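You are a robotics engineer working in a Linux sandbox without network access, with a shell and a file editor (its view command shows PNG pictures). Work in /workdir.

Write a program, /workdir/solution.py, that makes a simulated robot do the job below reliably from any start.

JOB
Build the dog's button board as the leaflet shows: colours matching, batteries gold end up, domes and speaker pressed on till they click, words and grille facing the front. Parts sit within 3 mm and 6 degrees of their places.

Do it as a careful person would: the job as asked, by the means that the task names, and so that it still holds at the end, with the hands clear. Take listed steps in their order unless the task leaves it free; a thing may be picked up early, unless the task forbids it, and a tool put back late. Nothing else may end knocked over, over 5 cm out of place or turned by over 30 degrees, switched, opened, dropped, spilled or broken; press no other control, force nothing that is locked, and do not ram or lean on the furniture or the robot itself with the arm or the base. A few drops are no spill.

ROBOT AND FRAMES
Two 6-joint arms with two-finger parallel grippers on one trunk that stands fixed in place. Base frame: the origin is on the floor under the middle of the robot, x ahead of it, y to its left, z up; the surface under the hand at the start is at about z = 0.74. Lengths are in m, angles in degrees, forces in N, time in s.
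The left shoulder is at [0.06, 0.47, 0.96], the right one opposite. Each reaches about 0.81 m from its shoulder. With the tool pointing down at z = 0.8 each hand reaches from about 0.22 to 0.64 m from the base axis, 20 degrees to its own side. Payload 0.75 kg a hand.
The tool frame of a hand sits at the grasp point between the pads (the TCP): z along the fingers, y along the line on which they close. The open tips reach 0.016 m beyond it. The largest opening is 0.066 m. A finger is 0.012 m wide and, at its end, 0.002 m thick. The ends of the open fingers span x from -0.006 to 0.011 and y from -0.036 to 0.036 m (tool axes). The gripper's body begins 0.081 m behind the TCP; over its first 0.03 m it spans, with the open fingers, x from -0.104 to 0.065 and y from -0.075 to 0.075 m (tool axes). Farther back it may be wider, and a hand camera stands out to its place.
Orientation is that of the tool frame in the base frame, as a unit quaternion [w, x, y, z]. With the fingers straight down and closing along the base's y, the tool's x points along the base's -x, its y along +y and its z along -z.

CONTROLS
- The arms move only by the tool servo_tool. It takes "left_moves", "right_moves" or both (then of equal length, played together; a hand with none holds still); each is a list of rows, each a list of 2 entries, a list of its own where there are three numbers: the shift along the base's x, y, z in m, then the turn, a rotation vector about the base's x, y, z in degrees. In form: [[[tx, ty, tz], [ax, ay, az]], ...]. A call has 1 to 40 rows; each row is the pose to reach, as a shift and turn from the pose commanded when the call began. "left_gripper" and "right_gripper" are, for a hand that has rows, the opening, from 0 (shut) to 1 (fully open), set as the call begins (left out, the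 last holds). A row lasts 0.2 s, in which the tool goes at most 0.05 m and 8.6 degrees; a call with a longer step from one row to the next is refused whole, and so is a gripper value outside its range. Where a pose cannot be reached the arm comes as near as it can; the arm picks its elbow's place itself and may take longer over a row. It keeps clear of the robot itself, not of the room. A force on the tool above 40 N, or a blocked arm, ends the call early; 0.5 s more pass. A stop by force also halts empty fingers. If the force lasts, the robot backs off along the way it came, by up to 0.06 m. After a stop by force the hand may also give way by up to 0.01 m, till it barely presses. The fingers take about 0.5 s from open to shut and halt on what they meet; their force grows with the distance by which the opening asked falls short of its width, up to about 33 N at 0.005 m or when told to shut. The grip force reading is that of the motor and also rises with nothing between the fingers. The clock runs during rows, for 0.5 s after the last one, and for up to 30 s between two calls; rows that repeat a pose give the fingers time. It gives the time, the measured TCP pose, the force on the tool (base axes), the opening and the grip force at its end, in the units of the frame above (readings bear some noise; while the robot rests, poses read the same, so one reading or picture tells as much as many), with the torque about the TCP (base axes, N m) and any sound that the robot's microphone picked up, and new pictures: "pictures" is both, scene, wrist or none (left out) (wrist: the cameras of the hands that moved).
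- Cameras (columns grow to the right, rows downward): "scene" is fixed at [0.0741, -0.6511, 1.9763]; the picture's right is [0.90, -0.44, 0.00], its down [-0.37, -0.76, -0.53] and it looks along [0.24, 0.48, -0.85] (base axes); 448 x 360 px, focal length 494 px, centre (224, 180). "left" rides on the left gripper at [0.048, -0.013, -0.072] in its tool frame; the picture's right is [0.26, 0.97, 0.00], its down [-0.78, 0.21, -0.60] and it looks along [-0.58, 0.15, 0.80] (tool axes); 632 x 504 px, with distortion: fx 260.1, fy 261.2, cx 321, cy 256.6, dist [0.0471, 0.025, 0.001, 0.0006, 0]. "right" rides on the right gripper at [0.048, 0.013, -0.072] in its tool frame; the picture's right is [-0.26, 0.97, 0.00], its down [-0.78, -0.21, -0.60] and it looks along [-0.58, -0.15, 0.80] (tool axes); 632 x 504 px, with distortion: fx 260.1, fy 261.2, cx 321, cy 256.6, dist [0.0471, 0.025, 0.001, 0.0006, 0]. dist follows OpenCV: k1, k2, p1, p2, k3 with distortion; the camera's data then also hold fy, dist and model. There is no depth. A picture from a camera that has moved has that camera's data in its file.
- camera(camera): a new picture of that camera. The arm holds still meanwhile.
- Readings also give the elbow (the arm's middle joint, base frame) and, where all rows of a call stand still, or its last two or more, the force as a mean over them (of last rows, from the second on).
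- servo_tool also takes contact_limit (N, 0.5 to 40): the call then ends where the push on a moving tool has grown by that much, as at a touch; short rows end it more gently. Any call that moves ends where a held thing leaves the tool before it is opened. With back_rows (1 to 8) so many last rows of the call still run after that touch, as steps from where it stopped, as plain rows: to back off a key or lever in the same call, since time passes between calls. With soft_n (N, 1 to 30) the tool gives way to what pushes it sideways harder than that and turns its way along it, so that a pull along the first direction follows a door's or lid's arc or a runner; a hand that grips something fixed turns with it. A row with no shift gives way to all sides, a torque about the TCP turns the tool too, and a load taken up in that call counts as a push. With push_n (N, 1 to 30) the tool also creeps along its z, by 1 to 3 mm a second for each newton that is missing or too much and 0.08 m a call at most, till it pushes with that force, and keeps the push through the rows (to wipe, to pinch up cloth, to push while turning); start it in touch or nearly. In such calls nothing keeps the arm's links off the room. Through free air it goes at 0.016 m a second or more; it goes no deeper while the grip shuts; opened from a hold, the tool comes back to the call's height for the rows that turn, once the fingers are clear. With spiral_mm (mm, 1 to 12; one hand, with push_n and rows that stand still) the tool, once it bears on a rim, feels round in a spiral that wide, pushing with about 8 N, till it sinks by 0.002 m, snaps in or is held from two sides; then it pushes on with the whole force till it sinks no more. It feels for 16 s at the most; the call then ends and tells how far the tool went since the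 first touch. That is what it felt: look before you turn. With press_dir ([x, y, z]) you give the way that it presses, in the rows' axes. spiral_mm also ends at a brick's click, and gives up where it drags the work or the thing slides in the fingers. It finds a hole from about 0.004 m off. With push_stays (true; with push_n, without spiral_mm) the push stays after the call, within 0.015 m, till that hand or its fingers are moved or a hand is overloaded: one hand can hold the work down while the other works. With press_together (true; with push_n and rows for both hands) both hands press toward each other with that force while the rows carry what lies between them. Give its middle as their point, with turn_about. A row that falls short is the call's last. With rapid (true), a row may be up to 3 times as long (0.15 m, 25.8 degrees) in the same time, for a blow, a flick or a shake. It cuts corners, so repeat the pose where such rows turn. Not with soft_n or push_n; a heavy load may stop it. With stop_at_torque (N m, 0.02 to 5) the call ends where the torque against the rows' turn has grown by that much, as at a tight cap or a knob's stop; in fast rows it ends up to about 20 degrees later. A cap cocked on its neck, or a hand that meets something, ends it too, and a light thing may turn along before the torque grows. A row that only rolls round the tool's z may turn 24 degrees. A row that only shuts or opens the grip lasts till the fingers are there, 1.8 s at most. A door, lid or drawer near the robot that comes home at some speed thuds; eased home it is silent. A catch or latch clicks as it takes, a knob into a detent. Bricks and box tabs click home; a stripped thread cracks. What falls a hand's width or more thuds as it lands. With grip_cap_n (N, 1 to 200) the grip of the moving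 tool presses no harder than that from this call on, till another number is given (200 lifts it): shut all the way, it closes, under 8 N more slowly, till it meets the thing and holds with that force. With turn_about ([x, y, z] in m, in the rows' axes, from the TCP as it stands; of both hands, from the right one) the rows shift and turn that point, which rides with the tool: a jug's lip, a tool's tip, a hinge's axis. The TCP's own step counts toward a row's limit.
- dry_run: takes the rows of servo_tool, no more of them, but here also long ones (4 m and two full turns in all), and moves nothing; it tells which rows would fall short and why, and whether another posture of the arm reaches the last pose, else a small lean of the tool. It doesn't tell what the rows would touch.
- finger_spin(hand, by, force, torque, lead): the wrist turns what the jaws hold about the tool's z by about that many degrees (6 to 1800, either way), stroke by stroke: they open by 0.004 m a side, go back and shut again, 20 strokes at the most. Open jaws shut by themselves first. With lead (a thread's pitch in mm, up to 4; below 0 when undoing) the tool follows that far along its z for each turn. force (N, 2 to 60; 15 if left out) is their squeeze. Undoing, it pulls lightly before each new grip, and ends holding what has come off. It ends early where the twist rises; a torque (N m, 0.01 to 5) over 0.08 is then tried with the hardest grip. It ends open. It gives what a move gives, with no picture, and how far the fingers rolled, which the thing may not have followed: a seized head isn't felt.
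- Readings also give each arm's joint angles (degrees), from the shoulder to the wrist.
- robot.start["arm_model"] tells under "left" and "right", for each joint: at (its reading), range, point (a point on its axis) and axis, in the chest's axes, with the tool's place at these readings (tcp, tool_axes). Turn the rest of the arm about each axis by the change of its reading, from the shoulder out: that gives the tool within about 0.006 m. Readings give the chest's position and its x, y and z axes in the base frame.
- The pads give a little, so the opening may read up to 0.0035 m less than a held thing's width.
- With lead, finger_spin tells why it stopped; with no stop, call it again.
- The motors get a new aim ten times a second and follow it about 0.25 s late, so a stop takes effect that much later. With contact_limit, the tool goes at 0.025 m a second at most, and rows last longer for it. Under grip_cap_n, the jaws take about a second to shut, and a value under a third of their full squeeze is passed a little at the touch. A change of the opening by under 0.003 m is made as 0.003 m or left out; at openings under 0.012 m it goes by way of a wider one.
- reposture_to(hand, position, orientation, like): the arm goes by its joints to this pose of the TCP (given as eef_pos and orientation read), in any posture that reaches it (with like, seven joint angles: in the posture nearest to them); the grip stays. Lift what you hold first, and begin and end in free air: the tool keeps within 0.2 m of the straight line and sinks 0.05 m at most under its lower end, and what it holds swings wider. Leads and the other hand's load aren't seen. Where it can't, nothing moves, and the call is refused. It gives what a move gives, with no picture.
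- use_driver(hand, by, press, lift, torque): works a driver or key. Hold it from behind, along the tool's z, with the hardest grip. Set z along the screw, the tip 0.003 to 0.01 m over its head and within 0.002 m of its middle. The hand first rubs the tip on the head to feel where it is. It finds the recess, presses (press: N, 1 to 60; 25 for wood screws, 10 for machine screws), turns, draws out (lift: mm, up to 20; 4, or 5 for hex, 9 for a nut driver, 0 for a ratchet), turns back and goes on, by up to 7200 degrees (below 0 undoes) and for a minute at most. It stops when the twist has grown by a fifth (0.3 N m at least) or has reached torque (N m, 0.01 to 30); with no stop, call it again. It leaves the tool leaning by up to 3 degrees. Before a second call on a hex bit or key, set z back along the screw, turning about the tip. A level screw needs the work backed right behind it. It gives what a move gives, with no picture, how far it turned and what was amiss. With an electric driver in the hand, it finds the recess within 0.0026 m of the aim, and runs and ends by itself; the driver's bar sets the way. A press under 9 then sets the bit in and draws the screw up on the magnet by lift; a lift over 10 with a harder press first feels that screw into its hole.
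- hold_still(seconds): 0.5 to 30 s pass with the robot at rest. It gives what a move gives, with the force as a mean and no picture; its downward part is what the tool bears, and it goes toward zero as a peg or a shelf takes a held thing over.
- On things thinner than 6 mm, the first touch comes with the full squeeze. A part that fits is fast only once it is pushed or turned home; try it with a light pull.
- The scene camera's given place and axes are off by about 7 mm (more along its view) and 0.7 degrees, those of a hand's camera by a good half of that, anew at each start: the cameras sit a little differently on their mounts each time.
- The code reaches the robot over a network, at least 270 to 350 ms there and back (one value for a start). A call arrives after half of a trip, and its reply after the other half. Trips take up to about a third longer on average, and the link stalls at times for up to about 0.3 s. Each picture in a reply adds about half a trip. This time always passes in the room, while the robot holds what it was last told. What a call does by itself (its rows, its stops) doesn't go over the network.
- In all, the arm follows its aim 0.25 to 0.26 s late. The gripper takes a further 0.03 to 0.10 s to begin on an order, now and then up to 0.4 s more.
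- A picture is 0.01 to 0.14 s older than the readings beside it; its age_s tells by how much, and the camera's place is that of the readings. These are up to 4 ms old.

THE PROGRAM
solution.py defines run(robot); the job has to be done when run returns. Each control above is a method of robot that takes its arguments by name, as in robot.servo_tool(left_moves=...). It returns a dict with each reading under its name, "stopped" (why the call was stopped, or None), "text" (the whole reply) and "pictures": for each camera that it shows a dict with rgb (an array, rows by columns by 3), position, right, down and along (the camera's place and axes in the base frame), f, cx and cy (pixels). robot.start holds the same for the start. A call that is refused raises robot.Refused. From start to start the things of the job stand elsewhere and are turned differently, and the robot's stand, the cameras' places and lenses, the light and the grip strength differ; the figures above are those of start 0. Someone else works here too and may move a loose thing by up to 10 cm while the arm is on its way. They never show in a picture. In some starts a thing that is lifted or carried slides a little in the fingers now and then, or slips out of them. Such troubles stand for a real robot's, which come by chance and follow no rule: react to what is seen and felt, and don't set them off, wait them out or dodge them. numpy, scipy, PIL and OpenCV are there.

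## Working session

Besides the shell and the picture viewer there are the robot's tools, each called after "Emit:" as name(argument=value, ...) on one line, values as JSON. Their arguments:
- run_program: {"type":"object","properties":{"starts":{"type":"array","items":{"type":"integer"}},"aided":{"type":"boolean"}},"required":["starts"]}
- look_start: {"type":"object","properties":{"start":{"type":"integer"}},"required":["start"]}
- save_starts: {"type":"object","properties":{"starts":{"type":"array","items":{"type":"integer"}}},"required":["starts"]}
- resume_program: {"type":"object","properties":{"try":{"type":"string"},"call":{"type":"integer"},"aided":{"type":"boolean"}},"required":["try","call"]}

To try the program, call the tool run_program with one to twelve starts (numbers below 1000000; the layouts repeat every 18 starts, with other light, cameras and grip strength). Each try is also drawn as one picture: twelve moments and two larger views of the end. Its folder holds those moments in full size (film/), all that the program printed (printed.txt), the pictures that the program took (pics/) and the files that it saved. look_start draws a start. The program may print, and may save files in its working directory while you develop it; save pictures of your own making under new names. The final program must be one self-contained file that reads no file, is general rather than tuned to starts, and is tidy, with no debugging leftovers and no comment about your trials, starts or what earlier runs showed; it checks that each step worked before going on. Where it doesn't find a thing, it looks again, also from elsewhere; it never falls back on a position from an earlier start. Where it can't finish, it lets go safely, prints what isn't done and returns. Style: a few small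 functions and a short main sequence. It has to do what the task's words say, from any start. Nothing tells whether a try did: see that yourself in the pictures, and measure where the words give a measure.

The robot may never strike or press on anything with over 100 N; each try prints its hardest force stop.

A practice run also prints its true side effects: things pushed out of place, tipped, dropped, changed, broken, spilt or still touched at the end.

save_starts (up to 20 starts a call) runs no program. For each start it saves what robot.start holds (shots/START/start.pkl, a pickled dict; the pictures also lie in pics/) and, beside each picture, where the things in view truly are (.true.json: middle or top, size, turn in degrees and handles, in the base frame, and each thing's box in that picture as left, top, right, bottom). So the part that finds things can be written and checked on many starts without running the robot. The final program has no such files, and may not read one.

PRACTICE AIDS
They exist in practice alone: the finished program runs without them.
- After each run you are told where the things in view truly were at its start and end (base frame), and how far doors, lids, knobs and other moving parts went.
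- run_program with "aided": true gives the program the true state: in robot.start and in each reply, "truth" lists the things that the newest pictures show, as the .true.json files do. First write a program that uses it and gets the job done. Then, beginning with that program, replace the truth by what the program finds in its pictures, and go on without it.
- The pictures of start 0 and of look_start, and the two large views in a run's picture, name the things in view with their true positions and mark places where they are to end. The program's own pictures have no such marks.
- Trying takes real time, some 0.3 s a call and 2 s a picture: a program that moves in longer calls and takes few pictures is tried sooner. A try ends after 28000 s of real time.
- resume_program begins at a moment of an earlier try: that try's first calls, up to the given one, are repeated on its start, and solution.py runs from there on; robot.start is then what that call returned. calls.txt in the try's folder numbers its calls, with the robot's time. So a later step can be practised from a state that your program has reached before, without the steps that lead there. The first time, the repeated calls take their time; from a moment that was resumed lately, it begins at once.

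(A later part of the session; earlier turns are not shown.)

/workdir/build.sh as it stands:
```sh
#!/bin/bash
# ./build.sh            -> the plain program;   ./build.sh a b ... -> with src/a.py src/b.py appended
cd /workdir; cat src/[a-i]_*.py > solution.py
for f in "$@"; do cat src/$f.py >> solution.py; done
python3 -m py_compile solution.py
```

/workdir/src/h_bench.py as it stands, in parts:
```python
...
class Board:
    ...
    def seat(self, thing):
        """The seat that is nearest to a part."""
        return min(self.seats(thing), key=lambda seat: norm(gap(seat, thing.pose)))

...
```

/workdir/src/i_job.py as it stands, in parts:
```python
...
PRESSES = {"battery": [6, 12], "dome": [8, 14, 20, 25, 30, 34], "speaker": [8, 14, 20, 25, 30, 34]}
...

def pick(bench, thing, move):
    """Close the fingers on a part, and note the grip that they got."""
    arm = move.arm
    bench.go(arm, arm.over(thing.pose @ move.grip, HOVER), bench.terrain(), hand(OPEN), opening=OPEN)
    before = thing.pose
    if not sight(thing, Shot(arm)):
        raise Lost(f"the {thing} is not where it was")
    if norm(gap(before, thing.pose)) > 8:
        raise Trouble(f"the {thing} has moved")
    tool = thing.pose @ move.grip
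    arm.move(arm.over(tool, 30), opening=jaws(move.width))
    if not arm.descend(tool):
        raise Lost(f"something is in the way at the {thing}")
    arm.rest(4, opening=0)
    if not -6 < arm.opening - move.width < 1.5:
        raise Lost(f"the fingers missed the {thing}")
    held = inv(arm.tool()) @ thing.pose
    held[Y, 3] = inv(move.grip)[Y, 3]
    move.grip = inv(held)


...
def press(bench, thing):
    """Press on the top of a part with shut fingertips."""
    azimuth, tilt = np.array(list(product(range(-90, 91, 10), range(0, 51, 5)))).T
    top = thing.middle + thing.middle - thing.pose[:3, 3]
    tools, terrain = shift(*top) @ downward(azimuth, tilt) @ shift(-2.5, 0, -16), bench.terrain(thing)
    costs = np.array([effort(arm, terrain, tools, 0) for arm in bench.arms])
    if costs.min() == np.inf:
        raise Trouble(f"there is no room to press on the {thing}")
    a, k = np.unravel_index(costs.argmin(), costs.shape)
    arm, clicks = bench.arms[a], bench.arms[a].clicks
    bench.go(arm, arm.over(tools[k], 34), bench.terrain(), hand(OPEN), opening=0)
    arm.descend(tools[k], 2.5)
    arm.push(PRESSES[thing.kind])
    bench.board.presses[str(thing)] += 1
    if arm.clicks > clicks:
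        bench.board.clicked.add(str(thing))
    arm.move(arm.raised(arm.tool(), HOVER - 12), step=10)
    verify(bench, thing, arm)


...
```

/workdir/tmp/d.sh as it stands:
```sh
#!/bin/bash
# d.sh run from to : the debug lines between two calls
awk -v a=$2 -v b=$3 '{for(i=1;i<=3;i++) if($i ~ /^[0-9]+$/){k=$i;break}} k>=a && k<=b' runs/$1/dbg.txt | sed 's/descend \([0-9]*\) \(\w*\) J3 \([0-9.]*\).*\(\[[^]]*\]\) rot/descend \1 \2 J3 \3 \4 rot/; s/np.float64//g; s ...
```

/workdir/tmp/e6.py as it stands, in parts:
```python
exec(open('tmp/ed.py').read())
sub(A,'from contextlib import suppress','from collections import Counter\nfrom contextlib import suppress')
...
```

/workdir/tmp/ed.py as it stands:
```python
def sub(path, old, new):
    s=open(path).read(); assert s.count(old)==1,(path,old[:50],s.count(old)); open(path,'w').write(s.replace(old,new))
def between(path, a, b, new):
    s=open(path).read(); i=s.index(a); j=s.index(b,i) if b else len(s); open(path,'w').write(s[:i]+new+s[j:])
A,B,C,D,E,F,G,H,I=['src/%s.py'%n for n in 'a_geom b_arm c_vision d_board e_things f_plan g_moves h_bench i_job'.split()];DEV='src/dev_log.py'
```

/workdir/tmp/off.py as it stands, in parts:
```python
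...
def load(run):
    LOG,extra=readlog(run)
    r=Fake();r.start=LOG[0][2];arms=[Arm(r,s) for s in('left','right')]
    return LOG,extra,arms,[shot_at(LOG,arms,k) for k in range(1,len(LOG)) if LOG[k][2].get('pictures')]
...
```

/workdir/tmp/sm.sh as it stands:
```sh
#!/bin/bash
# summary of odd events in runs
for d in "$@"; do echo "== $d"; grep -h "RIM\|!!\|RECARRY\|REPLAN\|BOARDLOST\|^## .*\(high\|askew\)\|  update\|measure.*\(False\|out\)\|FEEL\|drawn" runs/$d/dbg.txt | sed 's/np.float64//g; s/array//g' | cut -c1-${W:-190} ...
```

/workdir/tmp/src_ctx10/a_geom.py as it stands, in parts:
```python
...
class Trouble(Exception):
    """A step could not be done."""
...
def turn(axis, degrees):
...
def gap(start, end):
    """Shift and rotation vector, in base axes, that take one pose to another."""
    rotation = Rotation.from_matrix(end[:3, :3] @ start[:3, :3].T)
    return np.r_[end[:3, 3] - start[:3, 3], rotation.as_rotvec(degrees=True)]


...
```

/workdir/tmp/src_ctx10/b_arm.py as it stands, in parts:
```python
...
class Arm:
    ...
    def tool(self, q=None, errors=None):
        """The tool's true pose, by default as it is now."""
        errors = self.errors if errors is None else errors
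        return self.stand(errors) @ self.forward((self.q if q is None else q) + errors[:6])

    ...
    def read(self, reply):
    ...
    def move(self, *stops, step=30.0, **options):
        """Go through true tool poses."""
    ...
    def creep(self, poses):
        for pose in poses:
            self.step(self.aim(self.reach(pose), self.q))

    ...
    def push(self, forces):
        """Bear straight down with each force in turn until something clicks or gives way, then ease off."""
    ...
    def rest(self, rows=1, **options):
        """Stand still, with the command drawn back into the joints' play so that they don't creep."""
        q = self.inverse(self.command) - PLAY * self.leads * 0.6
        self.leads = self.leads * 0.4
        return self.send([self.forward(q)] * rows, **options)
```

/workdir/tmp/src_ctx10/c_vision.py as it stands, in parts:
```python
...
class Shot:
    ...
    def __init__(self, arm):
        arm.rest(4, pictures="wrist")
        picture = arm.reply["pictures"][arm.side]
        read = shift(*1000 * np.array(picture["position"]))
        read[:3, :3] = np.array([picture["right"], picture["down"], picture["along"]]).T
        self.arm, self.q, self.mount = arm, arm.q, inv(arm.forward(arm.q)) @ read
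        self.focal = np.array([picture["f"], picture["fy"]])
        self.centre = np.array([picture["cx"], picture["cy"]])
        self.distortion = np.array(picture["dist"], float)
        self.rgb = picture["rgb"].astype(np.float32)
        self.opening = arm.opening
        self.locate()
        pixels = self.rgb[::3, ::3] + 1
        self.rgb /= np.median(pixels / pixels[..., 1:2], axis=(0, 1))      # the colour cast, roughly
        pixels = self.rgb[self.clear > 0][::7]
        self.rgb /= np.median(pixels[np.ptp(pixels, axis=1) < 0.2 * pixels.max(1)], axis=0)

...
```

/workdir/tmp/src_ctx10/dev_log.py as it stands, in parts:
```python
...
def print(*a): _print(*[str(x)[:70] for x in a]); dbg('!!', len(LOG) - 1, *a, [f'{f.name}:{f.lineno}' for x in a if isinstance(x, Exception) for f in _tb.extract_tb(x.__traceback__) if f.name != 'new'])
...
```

Emit:
run_program(starts=[56,73,75,77,82,85], aided=true)

```text
start 56: the program ran to its end; ended at 1784 s after 1056 calls; force stops 0; side effects: none; picture: runs/036_start56/film.png
truly, at the start (base frame, m): button board middle [0.501, 0.083, 0.749], turned -91.0 degrees; red button base middle [0.591, 0.268, 0.75], turned -88.0 degrees; short battery middle [0.317, 0.314, 0.753], turned 93.0 degrees; yellow button base middle [0.407, 0.283, 0.75], turned 134.0 degrees; short battery middle [0.559, 0.428, 0.753], turned 106.0 degrees; blue button base middle [0.768, 0.365, 0.75], turned 60.0 degrees; short battery middle [0.313, 0.145, 0.753], turned 177.0 degrees; green button base middle [0.493, 0.263, 0.75], turned -83.0 degrees; short battery middle [0.303, 0.078, 0.753], turned -134.0 degrees; orange button base middle [0.595, 0.355, 0.75], turned 132.0 degrees; short battery middle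 [0.377, -0.199, 0.753], turned 3.0 degrees; purple button base middle [0.398, 0.402, 0.75], turned -166.0 degrees; short battery middle [0.319, -0.239, 0.753], turned -137.0 degrees; red dome middle [0.436, -0.183, 0.751], turned -70.0 degrees; yellow dome middle [0.621, -0.2, 0.751], turned -104.0 degrees; blue dome middle [0.428, -0.097, 0.751], turned -80.0 degrees
truly, at the end (base frame, m): button board middle [0.499, 0.082, 0.749], turned -91.0 degrees; red button base middle [0.517, 0.161, 0.761], turned -108.0 degrees; yellow button base middle [0.517, 0.081, 0.761], turned 123.0 degrees; blue button base middle [0.516, 0.005, 0.761], turned 25.0 degrees; green button base middle [0.44, 0.161, 0.761], turned -95.0 degrees; orange button base middle [0.439, 0.083, 0.761], turned 99.0 degrees; purple button base middle [0.438, 0.005, 0.761], turned 150.0 degrees; red dome middle [0.517, 0.161, 0.778], turned -90.0 degrees; yellow dome middle [0.517, 0.081, 0.778], turned -90.0 degrees; blue dome middle [0.516, 0.005, 0.778], turned -92.0 degrees; green dome middle [0.44, 0.161, 0.778], turned -91.0 degrees; orange dome middle [0.439, 0.083, 0.778], turned -91.0 degrees; purple dome middle [0.438, 0.005, 0.778], turned -90.0 degrees; little speaker middle [0.577, 0.081, 0.774], turned -91.0 degrees; forked post middle [0.475, 0.507, 0.796], turned -92.0 degrees; forked post middle [0.475, 0.567, 0.796], turned -84.0 degrees
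the blue dome is not where it was
the white speaker is not in its seat
fitted [6, 6, 6, 1] calls 1057

start 73: the program ran to its end; ended at 1481 s after 924 calls; force stops 0; side effects: none; picture: runs/036_start73/film.png
truly, at the start (base frame, m): button board middle [0.499, 0.133, 0.749], turned -90.0 degrees; red button base middle [0.59, 0.305, 0.75], turned -83.0 degrees; short battery middle [0.343, 0.296, 0.753], turned 146.0 degrees; yellow button base middle [0.462, 0.328, 0.75], turned 111.0 degrees; short battery middle [0.308, 0.132, 0.753], turned 49.0 degrees; blue button base middle [0.588, 0.39, 0.75], turned 15.0 degrees; short battery middle [0.35, 0.351, 0.753], turned 110.0 degrees; green button base middle [0.489, 0.445, 0.75], turned 135.0 degrees; short battery middle [0.31, -0.016, 0.753], turned 26.0 degrees; orange button base middle [0.579, 0.48, 0.75], turned -161.0 degrees; short battery middle [0.329, -0.166, 0.753], turned 156.0 degrees; purple button base middle [0.379, 0.443, 0.75], turned -1.0 degrees; short battery middle [0.323, 0.093, 0.753], turned 145.0 degrees; red dome middle [0.431, -0.131, 0.751], turned -79.0 degrees; yellow dome middle [0.605, -0.167, 0.751], turned -88.0 degrees; blue dome middle [0.428, -0.047, 0.751], turned -88.0 degrees
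truly, at the end (base frame, m): button board middle [0.499, 0.133, 0.749], turned -90.0 degrees; red button base middle [0.516, 0.211, 0.761], turned -75.0 degrees; yellow button base middle [0.516, 0.134, 0.761], turned 94.0 degrees; blue button base middle [0.516, 0.055, 0.761], turned -14.0 degrees; green button base middle [0.438, 0.211, 0.761], turned 96.0 degrees; orange button base middle [0.438, 0.134, 0.761], turned -161.0 degrees; purple button base middle [0.438, 0.055, 0.761], turned -53.0 degrees; red dome middle [0.516, 0.211, 0.778], turned -89.0 degrees; yellow dome middle [0.516, 0.134, 0.778], turned -89.0 degrees; blue dome middle [0.516, 0.055, 0.778], turned -90.0 degrees; green dome middle [0.438, 0.211, 0.778], turned -89.0 degrees; orange dome middle [0.438, 0.134, 0.778], turned -88.0 degrees; purple dome middle [0.438, 0.055, 0.778], turned -90.0 degrees; little speaker middle [0.577, 0.133, 0.774], turned -90.0 degrees; forked post middle [0.475, 0.557, 0.796], turned -92.0 degrees; forked post middle [0.475, 0.617, 0.796], turned -84.0 degrees
fitted [6, 6, 6, 1] calls 925

start 75: the program ran to its end; ended at 1260 s after 796 calls; force stops 0; side effects: none; picture: runs/036_start75/film.png
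truly, at the start (base frame, m): button board middle [0.405, 0.094, 0.749], turned -89.0 degrees; red button base middle [0.241, 0.332, 0.75], turned -115.0 degrees; short battery middle [0.418, 0.335, 0.753], turned 8.0 degrees; yellow button base middle [0.394, 0.271, 0.75], turned -89.0 degrees; short battery middle [0.258, 0.268, 0.753], turned 64.0 degrees; blue button base middle [0.637, 0.383, 0.75], turned 69.0 degrees; short battery middle [0.216, -0.046, 0.753], turned -36.0 degrees; green button base middle [0.493, 0.437, 0.75], turned 111.0 degrees; short battery middle [0.357, -0.217, 0.753], turned -92.0 degrees; orange button base middle [0.276, 0.485, 0.75], turned -162.0 degrees; short battery middle [0.206, -0.162, 0.753], turned 171.0 degrees; purple button base middle [0.327, 0.378, 0.75], turned -113.0 degrees; short battery middle [0.312, -0.066, 0.753], turned -100.0 degrees; red dome middle [0.297, -0.216, 0.751], turned -80.0 degrees; yellow dome middle [0.551, -0.203, 0.751], turned -96.0 degrees; blue dome middle [0.328, -0.129, 0.751], turned -75.0 degrees
truly, at the end (base frame, m): button board middle [0.404, 0.094, 0.749], turned -89.0 degrees; blue button base middle [0.422, 0.016, 0.761], turned 58.0 degrees; purple button base middle [0.345, 0.014, 0.761], turned -153.0 degrees; red dome middle [0.421, 0.172, 0.778], turned -90.0 degrees; yellow dome middle [0.422, 0.093, 0.778], turned -89.0 degrees; blue dome middle [0.422, 0.016, 0.778], turned -89.0 degrees; purple dome middle [0.345, 0.014, 0.778], turned -89.0 degrees; little speaker middle [0.258, -0.107, 0.763], turned -89.0 degrees; battery stand middle [0.26, 0.09, 0.745], turned -90.0 degrees; battery box middle [0.34, -0.315, 0.75], turned -20.0 degrees; notepad middle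 [0.455, -0.315, 0.744], turned -97.0 degrees; button board leaflet middle [0.642, 0.09, 0.873], turned -90.0 degrees; kitchen scale tare button middle [0.744, -0.605, 0.919], slid to -0.0 (shut 0.0, open 0.002)
truly, parts that move: kitchen scale tare button slides from 0 (shut) to 2 (open) mm: -0 at the start, -0 to -0 on the way, -0 at the end
CRASH Traceback (most recent call last):
  File "solution.py", line 1806, in run
    try: _run(Spy(robot))
         ~~~~^^^^^^^^^^^^
  File "solution.py", line 1724, in run
    complete(bench, "speaker")
    ~~~~~~~~^^^^^^^^^^^^^^^^^^
  File "solution.py", line 1691, in complete
    fit_all(bench, kind)
    ~~~~~~~^^^^^^^^^^^^^
  File "solution.py", line 1666, in fit_all
    advance(bench, thing, move)
    ~~~~~~~^^^^^^^^^^^^^^^^^^^^
  File "solution.py", line 1764, in new
    r = old(*a, **k)
  File "solution.py", line 1607, in advance
    transfer(bench, thing, move)
    ~~~~~~~~^^^^^^^^^^^^^^^^^^^^
  File "solution.py", line 1539, in transfer
    inspect(thing, move, Shot(arm))
                         ~~~~^^^^^
  File "solution.py", line 353, in __init__
    picture = arm.reply["pictures"][arm.side]
              ~~~~~~~~~~~~~~~~~~~~~^^^^^^^^^^
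KeyError: 'left'

fitted [6, 6, 6, 0] calls 797

start 77: the program ran to its end; ended at 1509 s after 909 calls; force stops 1, the hardest at 40 N; side effects: none; picture: runs/036_start77/film.png
truly, at the start (base frame, m): button board middle [0.42, 0.14, 0.749], turned -90.0 degrees; red button base middle [0.48, 0.488, 0.75], turned -165.0 degrees; short battery middle [0.419, 0.507, 0.753], turned -150.0 degrees; yellow button base middle [0.32, 0.435, 0.75], turned -89.0 degrees; short battery middle [0.391, 0.334, 0.753], turned 161.0 degrees; blue button base middle [0.638, 0.467, 0.75], turned -46.0 degrees; short battery middle [0.32, 0.298, 0.753], turned 33.0 degrees; green button base middle [0.5, 0.387, 0.75], turned 89.0 degrees; short battery middle [0.232, -0.213, 0.753], turned 116.0 degrees; orange button base middle [0.407, 0.401, 0.75], turned -68.0 degrees; short battery middle [0.339, 0.365, 0.753], turned -90.0 degrees; purple button base middle [0.237, 0.426, 0.75], turned 179.0 degrees; short battery middle [0.285, 0.25, 0.753], turned -63.0 degrees; red dome middle [0.336, -0.133, 0.751], turned -70.0 degrees; yellow dome middle [0.508, -0.164, 0.751], turned -138.0 degrees; blue dome middle [0.305, -0.048, 0.751], turned -87.0 degrees
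truly, at the end (base frame, m): button board middle [0.419, 0.141, 0.749], turned -90.0 degrees; red button base middle [0.435, 0.219, 0.761], turned -109.0 degrees; yellow button base middle [0.436, 0.141, 0.761], turned -127.0 degrees; blue button base middle [0.437, 0.064, 0.761], turned -86.0 degrees; green button base middle [0.358, 0.219, 0.761], turned 60.0 degrees; orange button base middle [0.358, 0.141, 0.761], turned -97.0 degrees; purple button base middle [0.358, 0.062, 0.761], turned 126.0 degrees; red dome middle [0.435, 0.219, 0.778], turned -89.0 degrees; yellow dome middle [0.436, 0.141, 0.778], turned -88.0 degrees; blue dome middle [0.437, 0.064, 0.778], turned -90.0 degrees; green dome middle [0.358, 0.219, 0.778], turned -89.0 degrees; orange dome middle [0.358, 0.141, 0.778], turned -90.0 degrees; purple dome middle [0.358, 0.062, 0.778], turned -90.0 degrees; little speaker middle [0.497, 0.142, 0.774], turned -90.0 degrees; forked post middle [0.375, 0.557, 0.796], turned -92.0 degrees; forked post middle [0.375, 0.617, 0.796], turned -84.0 degrees
fitted [6, 6, 6, 1] calls 910

start 82: the program ran to its end; ended at 1574 s after 967 calls; force stops 0; side effects: none; picture: runs/036_start82/film.png
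truly, at the start (base frame, m): button board middle [0.521, 0.031, 0.749], turned -91.0 degrees; red button base middle [0.592, 0.211, 0.75], turned -81.0 degrees; short battery middle [0.479, 0.272, 0.753], turned 4.0 degrees; yellow button base middle [0.407, 0.253, 0.75], turned -19.0 degrees; short battery middle [0.324, 0.293, 0.753], turned 8.0 degrees; blue button base middle [0.642, 0.306, 0.75], turned -80.0 degrees; short battery middle [0.529, 0.291, 0.753], turned -11.0 degrees; green button base middle [0.624, 0.391, 0.75], turned 41.0 degrees; short battery middle [0.401, 0.192, 0.753], turned -152.0 degrees; orange button base middle [0.504, 0.384, 0.75], turned -60.0 degrees; short battery middle [0.394, -0.015, 0.748], turned -90.0 degrees; purple button base middle [0.364, 0.357, 0.75], turned -155.0 degrees; short battery middle [0.323, 0.134, 0.753], turned 136.0 degrees; red dome middle [0.439, -0.266, 0.751], turned -92.0 degrees; yellow dome middle [0.673, -0.259, 0.751], turned -121.0 degrees; blue dome middle [0.421, -0.16, 0.751], turned -90.0 degrees
truly, at the end (base frame, m): button board middle [0.506, 0.045, 0.749], turned -88.0 degrees; red button base middle [0.522, 0.124, 0.761], turned -101.0 degrees; yellow button base middle [0.524, 0.045, 0.761], turned -31.0 degrees; blue button base middle [0.526, -0.032, 0.761], turned -101.0 degrees; green button base middle [0.444, 0.122, 0.761], turned -72.0 degrees; orange button base middle [0.447, 0.043, 0.761], turned 102.0 degrees; purple button base middle [0.448, -0.035, 0.761], turned 138.0 degrees; red dome middle [0.522, 0.124, 0.778], turned -88.0 degrees; yellow dome middle [0.524, 0.045, 0.778], turned -91.0 degrees; blue dome middle [0.526, -0.032, 0.778], turned -88.0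 degrees; green dome middle [0.444, 0.122, 0.778], turned -88.0 degrees; orange dome middle [0.447, 0.043, 0.778], turned -88.0 degrees; purple dome middle [0.448, -0.035, 0.778], turned -86.0 degrees; little speaker middle [0.584, 0.048, 0.774], turned -88.0 degrees; forked post middle [0.475, 0.457, 0.796], turned -92.0 degrees; forked post middle [0.475, 0.517, 0.796], turned -84.0 degrees
the red base is not where it was
fitted [6, 6, 6, 1] calls 968

start 85: the program ran to its end; ended at 1570 s after 983 calls; force stops 0; side effects: none; picture: runs/036_start85/film.png
truly, at the start (base frame, m): button board middle [0.52, 0.04, 0.749], turned -90.0 degrees; red button base middle [0.587, 0.274, 0.75], turned -116.0 degrees; short battery middle [0.358, 0.291, 0.753], turned -2.0 degrees; yellow button base middle [0.646, 0.386, 0.75], turned 1.0 degrees; short battery middle [0.39, -0.091, 0.753], turned 159.0 degrees; blue button base middle [0.729, 0.306, 0.75], turned -165.0 degrees; short battery middle [0.424, 0.256, 0.753], turned -78.0 degrees; green button base middle [0.484, 0.327, 0.75], turned 84.0 degrees; short battery middle [0.3, 0.116, 0.753], turned 128.0 degrees; orange button base middle [0.572, 0.377, 0.75], turned 7.0 degrees; short battery middle [0.319, 0.007, 0.753], turned 98.0 degrees; purple button base middle [0.389, 0.379, 0.75], turned 21.0 degrees; short battery middle [0.381, 0.071, 0.757], turned 91.0 degrees; red dome middle [0.417, -0.277, 0.751], turned -56.0 degrees; yellow dome middle [0.653, -0.259, 0.751], turned -111.0 degrees; blue dome middle [0.43, -0.159, 0.751], turned -79.0 degrees
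truly, at the end (base frame, m): button board middle [0.51, 0.05, 0.749], turned -89.0 degrees; red button base middle [0.526, 0.129, 0.761], turned -125.0 degrees; yellow button base middle [0.527, 0.051, 0.761], turned -99.0 degrees; blue button base middle [0.529, -0.028, 0.761], turned -172.0 degrees; green button base middle [0.448, 0.128, 0.761], turned 64.0 degrees; orange button base middle [0.449, 0.049, 0.761], turned -82.0 degrees; purple button base middle [0.451, -0.029, 0.761], turned -47.0 degrees; red dome middle [0.526, 0.129, 0.778], turned -88.0 degrees; yellow dome middle [0.527, 0.051, 0.778], turned -89.0 degrees; blue dome middle [0.529, -0.028, 0.778], turned -89.0 degrees; green dome middle [0.448, 0.128, 0.778], turned -88.0 degrees; orange dome middle [0.449, 0.049, 0.778], turned -89.0 degrees; purple dome middle [0.451, -0.029, 0.778], turned -89.0 degrees; little speaker middle [0.588, 0.052, 0.774], turned -89.0 degrees; forked post middle [0.475, 0.457, 0.796], turned -92.0 degrees; forked post middle [0.475, 0.517, 0.796], turned -84.0 degrees
the red base is not where it was
the white speaker is not where it was
fitted [6, 6, 6, 1] calls 984
```

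```bash
cd /workdir; W=220 tmp/sm.sh 036_start{56,73,75,77,82,85} | grep -v "measure.*speaker False" | head -70; tmp/d.sh 036_start75 770 800 | head -30; python3 - <<'E'
import pickle,glob
for r in sorted(glob.glob('runs/03[346]_*/log.pkl')):
    LOG,_=pickle.load(open(r,'rb'))
    for k,(n,kw,o) in enumerate(LOG):
        if o.get('stopped'): print(r[5:-8],k,n,[x for x in kw if 'moves' not in x],list(o['pictures']),o['stopped'][:200])
E
```

```text
== 036_start56
  update 74 34 [6, 6, 6, 1] [('white speaker', ([ 337.6, -109.2,  754. ]), (0.0))] cpu 61
## drawn 517 [492.5  85.8 739.8] [0. 0. 0. 0. 0. 0.]
## 724 blue dome askew left (507,8) az-46 t20 J3 48 -> (508,9) az-51 t20 J3 48 FINAL 2.1 lean 0.0 cpu 82
!! 727 the blue dome is not where it was ['fit_all:1666', 'advance:1612', 'twist:1578', 'pick:1389']
  update 738 4 [6, 6, 6, 1] [('white speaker', ([ 337.6, -109.2,  754. ]), (0.0)), ('blue dome', ([509.4,   6.4, 777.8]), (1.0))] cpu 85
    RECARRY 753
## 808 blue dome askew right (507,4) az44 t25 J3 52 -> (508,5) az40 t25 J3 51 FINAL 2.6 lean 0.0 cpu 87
    RECARRY 901
!! 968 the white speaker is not in its seat ['fit_all:1666', 'advance:1607', 'transfer:1553', 'verify:1506', 'examine:1498']
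  update 979 4 [6, 6, 6, 1] [('white speaker', ([571.2,  68. , 777.2]), (1.0))] cpu 95
## 1017 white speaker high left (569,118) az-90 t29 J3 53 -> (566,119) az-90 t27 J3 62 FINAL 3.8 lean 9.0 cpu 96
== 036_start73
  update 74 34 [6, 6, 6, 1] [] cpu 63
## drawn 516 [500.8 134.7 739.7] [0. 0. 0. 0. 0. 0.]
## 885 white speaker high left (578,166) az-89 t20 J3 52 -> (574,167) az-90 t17 J3 63 FINAL 3.4 lean 9.0 cpu 87
== 036_start75
  update 76 34 [6, 6, 6, 1] [] cpu 67
    RIM 419 gold battery (0,) [ 1.7  1.8 16. ] [ 0.8 -0.   0.1]
## drawn 526 [402.   96.1 739.9] [0. 0. 0. 0. 0. 0.]
!! CRASH Traceback (most recent call last):
== 036_start77
  update 76 34 [6, 6, 6, 1] [] cpu 63
## drawn 520 [421.7 140.1 739.7] [0. 0. 0. 0. 0. 0.]
## 655 red dome askew left (441,217) az-34 t1 J3 94 -> (442,217) az-40 t0 J3 93 FINAL 1.7 lean 0.0 cpu 80
## 865 white speaker high left (498,110) az-90 t1 J3 54 -> (495,109) az-90 t-3 J3 60 FINAL 2.9 lean 9.0 cpu 85
== 036_start82
  update 74 34 [6, 6, 6, 1] [('gold battery', ([391.1, -17.7, 747.7]), (0.0))] cpu 64
!! 251 the red base is not where it was ['fit_all:1666', 'advance:1607', 'transfer:1533', 'pick:1389']
  update 262 4 [6, 6, 6, 1] [('gold battery', ([391.1, -17.7, 747.7]), (0.0))] cpu 72
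    measure 559 gold battery False [0. 0. 0. 0. 0. 0.] None true [539.  32. 768.] [-20.0] board [521.  31. 749.] [-91.0]
## drawn 590 [518.4  27.3 739.9] [-14.1  14.8   0.    0.    0.    2.5]
## 929 white speaker high left (581,82) az92 t-40 J3 44 -> (577,83) az91 t-37 J3 55 FINAL 5.1 lean 9.0 cpu 92
== 036_start85
  update 74 34 [6, 6, 6, 1] [('white speaker', ([ 342.3, -166.9,  754. ]), (0.0))] cpu 62
!! 218 the red base is not where it was ['fit_all:1666', 'advance:1607', 'transfer:1533', 'pick:1389']
  update 229 4 [6, 6, 6, 1] [('white speaker', ([ 342.3, -166.9,  754. ]), (0.0))] cpu 69
    measure 532 gold battery False [0. 0. 0. 0. 0. 0.] None true [536.  41. 768.] [125.0] board [519.  41. 749.] [-90.0]
## drawn 562 [520.7  44.2 739.8] [-8.8  9.1  0.   0.   0.   1.7]
!! 896 the white speaker is not where it was ['fit_all:1666', 'advance:1607', 'transfer:1533', 'pick:1389']
  update 907 4 [6, 6, 6, 1] [('white speaker', ([503.2, 277.1, 785. ]), (0.0))] cpu 91
## 945 white speaker high left (588,95) az92 t-39 J3 46 -> (584,96) az92 t-37 J3 56 FINAL 5.0 lean 9.0 cpu 91
 fit 771 board [91. 88.] [ 0. -0.2 0.3 0. 0. 0.3]
 fit 771 purple dome [ 92. 100.] [-0.4 0.2 0.2 0.4 -0.1 0. ]
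 word True 0.0
 measure 771 purple dome True [-0.4 0.2 0.2 0.4 -0.1 0. ] None 
 => fitted True None
 review 771 dome
 fit 777 board [98. 97.] [ 0.1 -0.1 -0. 0. 0. -0.2]
 fit 777 red dome [100. 100.] [-0. 0.3 -0. -0.5 -0.8 -0. ]
 word True -1.5
 measure 777 red dome True [-0. 0.3 -0. -0.5 -0.8 -1.5] None true [421. 172. 778.] [-90.0] board [404. 94. 749.] [-89.0]
 fit 777 board [99. 94.] [-0.1 0.1 -0.1 0. 0. 0.1]
 fit 777 green dome [ 97. 100.] [ 0. -0.1 0.5 -1.6 1.4 0. ]
 word True 0.0
 measure 777 green dome True [ 0. -0.1 0.5 -1.6 1.4 0. ] None 
 fit 777 board [97. 95.] [ 0. 0. -0. 0. 0. -0.1]
 fit 777 yellow dome [100. 91.] [-0.5 -0.3 1.1 -1.5 0.8 0. ]
 word False 0.0
 measure 777 yellow dome True [-0.5 -0.3 1.1 -1.5 0.8 0. ] None true [422. 93. 778.] [-89.0] board [404. 94. 749.] [-89.0]
 fit 777 board [99. 96.] [ 0. -0. 0.2 0. 0. 0. ]
 fit 777 blue dome [100. 100.] [ 0. -0.2 -1.5 -0.7 0.8 0. ]
 word True 0.0
 measure 777 blue dome True [ 0. -0.2 -1.5 -0.7 0.8 0. ] None true [422. 16. 778.] [-89.0] board [404. 94. 749.] [-89.0]
 fit 777 board [99. 94.] [-0.1 0.1 -0. 0. 0. -0.1]
 fit 777 orange dome [100. 97.] [-0.2 -0.6 0.7 -1. 1.4 -0. ]
 word True -1.5
 measure 777 orange dome True [-0.2 -0.6 0.7 -1. 1.4 -1.5] None 
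 fit 777 board [97. 93.] [ 0.1 -0.1 0.1 0. 0. 0.1]
 fit 777 purple dome [100. 97.] [ 0.2 -0.3 -0.8 0.7 0.4 0. ]
 word True 0.0
 measure 777 purple dome True [ 0.2 -0.3 -0.8 0.7 0.4 0. ] None 
034_start56 285 servo_tool [] [] stopped in row 6 (left hand): the held thing left the tool; the commanded pose is now the measured one
036_start75 795 servo_tool ['pictures'] ['left'] stopped in row 2 (left hand): the held thing left the tool; the commanded pose is now the measured one
036_start77 882 servo_tool [] [] stopped in row 3 (left hand): the force on the tool passed its limit at 40 N (the readings are from after the stop); the commanded pose is now the measured one
```

```bash
cd /workdir; python3 - <<'E'
exec(open('tmp/ed.py').read())
sub(C,'''        arm.rest(4, pictures="wrist")
''','''        if stopped := arm.rest(4, pictures="wrist"):
            raise Trouble(stopped)
''')
E
tmp/d.sh 036_start56 688 835 | grep -v "fit [0-9]* board"; echo; W=220 tmp/d.sh 036_start77 840 895 | grep -v "fit [0-9]* board"
```

```text
 fit 689 blue dome [96.] [-0.1 0. 0. 0. 0. 0. ]
 word True 0.0
 descend 697 True J3 100.0 [-0.2 0.1 -0. ] rot [-0. 0. -0.] Fz 2.1 open 66.0
 fit 700 blue dome [98.] [ 0.4 0.1 0.4 0.2 -0.1 0. ]
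 word True 0.0
 fit 702 blue dome [89.] [-0.5 -0.3 -0.1 -0.1 0.1 0. ]
 word True 0.0
 descend 713 True J3 52.0 [ 0.6 0.4 -4.3] rot [ 0.5 -0.2 0. ] Fz 10.2 open 52.0
 heard 716 snap
 push 716 [9, 14, 19, 23, 27] went [-2.3 -0.2 -0.7] [-0.2 0.3 -0. ] Fz [14.8, 18.7, 22.6, 6.6] F [ 6.6 -0.6 22.6] 
 PUT 717 blue dome (0,) [-1.7 0.3 -0. ] [ 0.2 0.1 -0. ]
 fit 724 blue dome [ 94. 100.] [-0.8 -0.7 0.5 0.1 -0.5 -0. ]
 word True 4.5
 measure 724 blue dome True [-0.8 -0.7 0.5 0.1 -0.5 4.5] askew true [516. 3. 778.] [-87.0] board [500. 82. 749.] [-91.0]
 => fitted False askew
## 724 blue dome askew left (507,8) az-46 t20 J3 48 -> (508,9) az-51 t20 J3 48 FINAL 2.1 lean 0.0 cpu 82
 fit 727 blue dome [41.] [-0.9 1.8 0. 0. 0. 0. ]
 fit 727 blue dome [70.] [-1.1 1.9 3.2 -0.8 -8.4 -0. ]
!! 727 the blue dome is not where it was ['fit_all:1666', 'advance:1612', 'twist:1578', 'pick:1389']
 update 738 4 [6, 6, 6, 1] [('white speaker', ([ 337.6, -109.2, 754. ]), (0.0)), ('blue dome', ([509.4, 6.4, 777.8]), (1.0))] cpu 85
## 738 red dome out right (431,-178) az110 t0 J3 89 -> (419,-80) az60 t0 J3 69 stage 7.4 lean 0.0 cpu 86
 fit 741 red dome [95.] [-0.9 -0.3 0. 0. 0. 0. ]
 word True 0.0
 descend 748 True J3 89.0 [0.2 0. 0.8] rot [ 0.2 0. -0. ] Fz 2.9 open 66.0
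 fit 751 red dome [100.] [-0.2 -0.2 0. -0. 0.3 -0. ]
 word True 0.0
 fit 753 red dome [98.] [ 0.2 0. -0.4 0. -0.1 0. ]
 word True -6.0
 RECARRY 753
 fit 755 red dome [100.] [ 0.3 0. -0. -0. -0.2 -0. ]
 word True 0.0
 descend 766 False J3 69.0 [ 1.9 -0.4 -0.3] rot [ 0.3 -0.5 0.3] Fz 16.1 open 52.5
 PUT 766 red dome (1,) [ 1.9 -0.4 -0.3] [ 0.3 -0.5 0.3]
 fit 771 red dome [98.] [1.4 1. 0. 0. 0. 0. ]
 word True 0.0
 => fitted False out
## 771 red dome out left (418,-78) az-70 t25 J3 49 -> (509,165) az-41 t25 J3 93 FINAL 2.4 lean 0.0 cpu 86
 fit 774 red dome [96.] [ 0.1 -1.3 0. 0. 0. 0. ]
 word True 0.0
 descend 783 True J3 49.0 [-0.2 0.3 0.2] rot [ 0. -0.2 0.1] Fz 2.6 open 66.0
 fit 786 red dome [98.] [-0. 0. 0.3 -0.2 -0.3 -0. ]
 word False 0.0
 fit 788 red dome [87.] [-0. 0.5 0.1 -0.1 0.6 -0. ]
 word True 0.0
 descend 798 True J3 94.0 [ 0.7 -0.2 -4.1] rot [-0.5 -0.5 0.2] Fz 4.5 open 52.7
 heard 800 snap
 push 800 [9, 14, 19, 23, 27] went [-1.2 0.2 -1. ] [-0.1 -0.1 0.3] Fz [13.5, 14.8, 7.3] F [14.5 -0.3 14.8] 
 PUT 801 red dome (0,) [-0.5 0. -0.2] [-0.5 -0.6 0.5]
 fit 808 red dome [ 97. 100.] [-0.5 0.2 0.4 -1.2 -0.7 0. ]
 word True 0.0
 measure 808 red dome True [-0.5 0.2 0.4 -1.2 -0.7 0. ] None true [518. 160. 778.] [-90.0] board [500. 82. 749.] [-91.0]
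 => fitted True None
## 808 blue dome askew right (507,4) az44 t25 J3 52 -> (508,5) az40 t25 J3 51 FINAL 2.6 lean 0.0 cpu 87
 fit 811 blue dome [61.] [-0.3 0.3 0. 0. 0. 0. ]
 word True 0.0
 descend 820 True J3 51.0 [ 0.5 -1.1 -0.1] rot [-0.3 -0.5 0.3] Fz 2.2 open 65.5
 fit 831 blue dome [94. 95.] [-0.2 -0.7 0.7 0. 0.1 0. ]
 word True 2.0
 measure 831 blue dome True [-0.2 -0.7 0.7 0. 0.1 2. ] None true [517. 3. 778.] [-89.0] board [500. 82. 749.] [-91.0]
 => fitted True None
## 831 purple dome out right (589,-95) az26 t25 J3 53 -> (430,5) az49 t25 J3 74 FINAL 2.3 lean 0.0 cpu 87
 fit 833 purple dome [96.] [-0.2 0. 0. 0. 0. 0. ]
 word True 0.0

 descend 840 True J3 50.0 [-1. 0.1 -1. ] rot [ 0.3 -0.1 0.2] Fz 1.5 open 42.0
 fit 843 white speaker [95.] [ 0.9 -1.9 -1.6 -1.2 -0.3 -0.1]
 fit 845 white speaker [100.] [-0.1 -3.1 -0. -4.6 0.2 -0.6]
 descend 853 True J3 63.0 [-0.2 -0.2 -4. ] rot [-0.3 0. -0.2] Fz 1.5 open 27.2
 slide 854 [0. 4.5] [ 0.5 2. -1. 0.4 0.1 0. ] [ 2.6 -4.8 0.9]
 slide 855 [-4.5 0. ] [-2.5 0.6 0.5 1. -0. -0.1] [-2. 1.2 0.8]
 push 857 [6, 9] went [-0.3 0. -0.4] [-0.1 -0.1 -0.2] Fz [14.9, 11.2, 7.4] F [ 1.8 -0.3 11.2] 
 PUT 858 white speaker (0,) [-3.7 0.6 2.1] [ 1. -0. -0.4]
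 fit 865 white speaker [100.] [ 0.4 0. 0.1 -1. -0.4 -0.4]
 measure 865 white speaker True [ 0.4 0. 0.1 -1. -0.4 -0.4] high 
 => fitted False high
## 865 white speaker high left (498,110) az-90 t1 J3 54 -> (495,109) az-90 t-3 J3 60 FINAL 2.9 lean 9.0 cpu 85
 heard 875 snap
 descend 877 False J3 61.0 [ 0.8 0.2 -0.8] rot [-0.3 -0.5 -0. ] Fz 19.8 open 0.0
 push 883 [8, 14, 20, 25, 30, 34] went [-0.8 1.5 0.3] [ 0.2 -0.4 -0.1] Fz [14.8, 19.9, 25.9, 29.3, 0.4, 7.3, 7.1] F [5.4 0. 7.3] 
 fit 889 white speaker [97.] [ 1.3 0.2 -1.8 -0.3 -0.8 -0.1]
 measure 889 white speaker True [ 1.3 0.2 -1.8 -0.3 -0.8 -0.1] None 
 => fitted True None
 review 889 speaker
 fit 894 white speaker [] [0. 0. 0. 0. 0. 0.]
 measure 894 white speaker False [ 0. 0. 0. 0. 0. -0.] None 
```

```bash
cd /workdir; W=200 tmp/d.sh 036_start56 880 1020 | grep -v "fit [0-9]* board"; echo; W=200 tmp/d.sh 036_start85 830 912 | grep -v "fit [0-9]* board" | grep -v "dome\|word"
```

```text
 grille 884 False [0. 0. 1.] [-0.9 -0.5 0. ]
## 884 white speaker out right (334,-104) az-61 t40 J3 71 -> (417,-166) az-160 t-50 J3 125 stage 11.8 lean 90.0 cpu 91
 fit 886 white speaker [70.] [ 0.8 -1.4 0. -0. -0. -0.6]
 descend 895 True J3 71.0 [-0.3 -0.1 -0.2] rot [ 0.1 -0.1 0. ] Fz 1.9 open 59.5
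 fit 898 white speaker [98.] [-0.5 0.2 -0.5 0.5 0.2 0.5]
 fit 901 white speaker [27.] [-0.2 -0.2 0.3 -1. 2.1 -0.2]
 fit 901 white speaker [43.] [-1.8 -1. -2.6 0.6 -1.4 0.3]
 fit 901 white speaker [0.] [0. 0. 0. 0. 0. 0.]
 fit 901 white speaker [100.] [ 3.4 0.7 -0.8 0.7 0.1 0.3]
 RECARRY 901
 fit 903 white speaker [100.] [ 0.1 0.4 0. 0.1 -0. 0.1]
 descend 913 True J3 124.0 [ 0.5 -0.2 -1.5] rot [ 0.5 -0.6 -0.2] Fz 11.4 open 45.0
 PUT 913 white speaker (1,) [ 0.5 -0.2 -1.5] [ 0.5 -0.6 -0.2]
 fit 918 white speaker [62.] [ 1. 0.2 0. 0. -0. -0. ]
 => fitted False out
 fit 920 white speaker [57.] [-0.8 -0.6 0. 0. 0. 0.2]
 grille 920 True [-0.9 -0.3 0. ] [-0.3 0.9 0. ]
## 920 white speaker out left (424,-151) az-70 t50 J3 51 -> (567,109) az90 t-37 J3 65 FINAL 4.5 lean 9.0 cpu 92
 fit 923 white speaker [99.] [ 1.8 -2.4 0. -0. -0. -0.3]
 descend 932 True J3 49.0 [-0.2 0.3 0.4] rot [-0.1 -0.4 0. ] Fz 1.6 open 41.8
 fit 935 white speaker [74.] [-0.5 2. 0. 0.1 -0.6 0. ]
 fit 937 white speaker [81.] [-0.7 -0.6 1.2 0.4 0.4 0.3]
 descend 948 True J3 65.0 [ 0.5 0.8 -4.9] rot [-0.5 -0.4 0.2] Fz 6.4 open 27.2
 slide 949 [-0. -4.5] [ 2.2 -3.3 -1.5 -0. -1.1 0.1] [1. 2. 5.9]
 slide 950 [-4.5 0. ] [-2.5 0.2 -0.4 -0.2 1.4 0.6] [0.4 1.1 3.6]
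 push 952 [6, 9] went [-3.1 1.6 -4.9] [ 0.6 0.4 -0.1] Fz [4.9, 10.5, 2.1] F [ 6. 0.9 10.5] 
 PUT 953 white speaker (0,) [-1.1 -0.3 -4.7] [-0.1 0.3 0.9]
 fit 960 white speaker [64.] [-0. 0. 2.3 -5.3 -0.5 0.8]
 measure 960 white speaker False [ 1.3 0.2 4.3 2.9 -8. -0.1] out 
 fit 968 white speaker [49. 41. 59.] [ 0.5 1.4 0.8 -6. -0.4 0.2]
 measure 968 white speaker False [ 0.6 -0.5 4.3 3. -8. -0.5] out 
!! 968 the white speaker is not in its seat ['fit_all:1666', 'advance:1607', 'transfer:1553', 'verify:1506', 'examine:1498']
 update 979 4 [6, 6, 6, 1] [('white speaker', ([571.2, 68. , 777.2]), (1.0))] cpu 95
 grille 981 True [1. 0. 0.] [-0. 0.1 1. ]
## 981 white speaker out left (572,104) az-90 t36 J3 52 -> (567,119) az-90 t27 J3 62 FINAL 3.8 lean 9.0 cpu 95
 fit 983 white speaker [85.] [-1.2 -3.9 0. -0. 0. 0.1]
 descend 991 True J3 52.0 [-0.2 0.6 -1.2] rot [ 0.2 -0.4 -0.1] Fz 2.5 open 42.0
 fit 994 white speaker [99.] [-0.3 0.8 1.3 0.2 0. -0.2]
 fit 996 white speaker [92.] [-0.3 0.1 0.3 -0.2 0.5 0.1]
 descend 1005 True J3 62.0 [ 0.1 -0.5 -4. ] rot [-0.4 -0.1 -0.3] Fz 1.3 open 27.0
 slide 1006 [-0. -4.5] [ 0.3 0.1 -1.3 0.5 -0.5 -0.1] [-4.4 6. 10.2]
 slide 1007 [-4.5 0. ] [-2.5 -2.9 0. -0.5 0.6 0.4] [ 1.8 -1.7 0.8]
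 push 1009 [6, 9] went [-1.2 -0.3 -1.1] [-0. 0. 0.] Fz [12.7, 12.6, 6.0] F [ 9.8 0.1 12.6] 
 PUT 1010 white speaker (0,) [-1.3 -4.3 0.7] [-0.4 -0. 0.1]
 fit 1017 white speaker [93.] [-0.6 -0.4 1.8 0.9 -0.5 0.6]
 measure 1017 white speaker True [-0.6 -0.4 1.8 0.9 -0.5 0.6] high 
 => fitted False high
## 1017 white speaker high left (569,118) az-90 t29 J3 53 -> (566,119) az-90 t27 J3 62 FINAL 3.8 lean 9.0 cpu 96

 descend 836 True J3 66.0 [ 0.2 -0.1 -4.2] rot [ 0.2 -0.4 0.2] Fz 7.7 open 52.5
 heard 838 snap
 push 838 [9, 14, 19, 23, 27] went [-1.1 -0. -1.5] [ 0.2 -0.2 0.1] Fz [15.6, 17.1, 8.7] F [ 9.4 0.4 17.1] 
 => fitted True None
 grille 860 False [0. 0. 1.] [-0.8 -0.6 0. ]
## 860 white speaker out left (339,-162) az-56 t40 J3 53 -> (491,285) az140 t-50 J3 126 stage 11.5 lean 90.0 cpu 88
 fit 863 white speaker [79.] [-0.3 -0.2 0. 0. -0. 0.6]
 descend 872 True J3 53.0 [-0.7 0.2 -2.3] rot [0.1 0.1 0.1] Fz 3.4 open 59.5
 fit 875 white speaker [96.] [ 1.4 -1.2 0.1 -0.1 -0.1 -0.1]
 fit 877 white speaker [86.] [ 1.1 -1.1 0.9 0.4 -0.2 0.2]
 descend 887 True J3 126.0 [ 1.1 0.4 -1.7] rot [-0.6 -0.9 0.4] Fz 10.5 open 45.1
 PUT 887 white speaker (0,) [ 1.1 0.4 -1.7] [-0.6 -0.9 0.4]
 fit 892 white speaker [36.] [ 3.9 -1.8 0. 0. 0. 4.3]
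 fit 892 white speaker [88.] [ 2.4 -1. -4.7 2.8 1.7 1.2]
 => fitted False out
 fit 894 white speaker [27.] [-0.8 1.7 0. 0. -0. -0.4]
 grille 894 True [-0.8 0.6 0.1] [0.6 0.8 0. ]
## 894 white speaker out left (511,289) az51 t-39 J3 64 -> (585,78) az-88 t47 J3 56 FINAL 4.5 lean 9.0 cpu 88
 fit 896 white speaker [41.] [-0.5 1.6 0. -0. 0. -0.5]
 fit 896 white speaker [70.] [ 2.1 -4.9 6.4 -7.1 -1. 1.5]
!! 896 the white speaker is not where it was ['fit_all:1666', 'advance:1607', 'transfer:1533', 'pick:1389']
 update 907 4 [6, 6, 6, 1] [('white speaker', ([503.2, 277.1, 785. ]), (0.0))] cpu 91
 grille 909 True [-0.8 0.6 0. ] [0.6 0.8 0. ]
## 909 white speaker out left (510,286) az-126 t50 J3 64 -> (585,81) az91 t-37 J3 52 FINAL 4.8 lean 9.0 cpu 91
 fit 911 white speaker [97.] [-2.1 -0.7 0. 0. -0. -3.5]
```

```bash
cd /workdir; python3 - <<'E'
exec(open('tmp/ed.py').read())
sub(I,'''    arm.push(PRESSES[thing.kind])
''','''    if arm.clicks == clicks:
        arm.push(PRESSES[thing.kind])
''')
sub(I,'''    pick(bench, thing, move)
    angle = gap(thing.pose, bench.board.seat(thing))[5]
    angles = np.linspace(0, angle, 4 + int(abs(angle) / 5))[1:]
    move.arm.creep(thing.pose @ turn(Z, angles) @ inv(thing.pose) @ move.arm.tool())
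''','''    seated = replace(thing, fitted=True)
    pick(bench, seated, move)
    angle = gap(seated.pose, bench.board.seat(thing))[5]
    angles = np.linspace(0, angle, 4 + int(abs(angle) / 5))[1:]
    move.arm.creep(seated.pose @ turn(Z, angles) @ move.grip)
''')
E
sed -n '/^def pick/,/^def inspect/p' src/i_job.py | tail -8; ./build.sh dev_log
```

```text
    if not -6 < arm.opening - move.width < 1.5:
        raise Lost(f"the fingers missed the {thing}")
    held = inv(arm.tool()) @ thing.pose
    held[Y, 3] = inv(move.grip)[Y, 3]
    move.grip = inv(held)


def inspect(thing, move, shot):
```

```bash
cd /workdir; python3 - <<'E'
exec(open('tmp/ed.py').read())
sub(I,'''turn(Z, angles) @ move.grip)''','''turn(Z, angles) @ inv(seated.pose) @ move.arm.tool())''')
E
./build.sh dev_log
```

```text
(no output)
```

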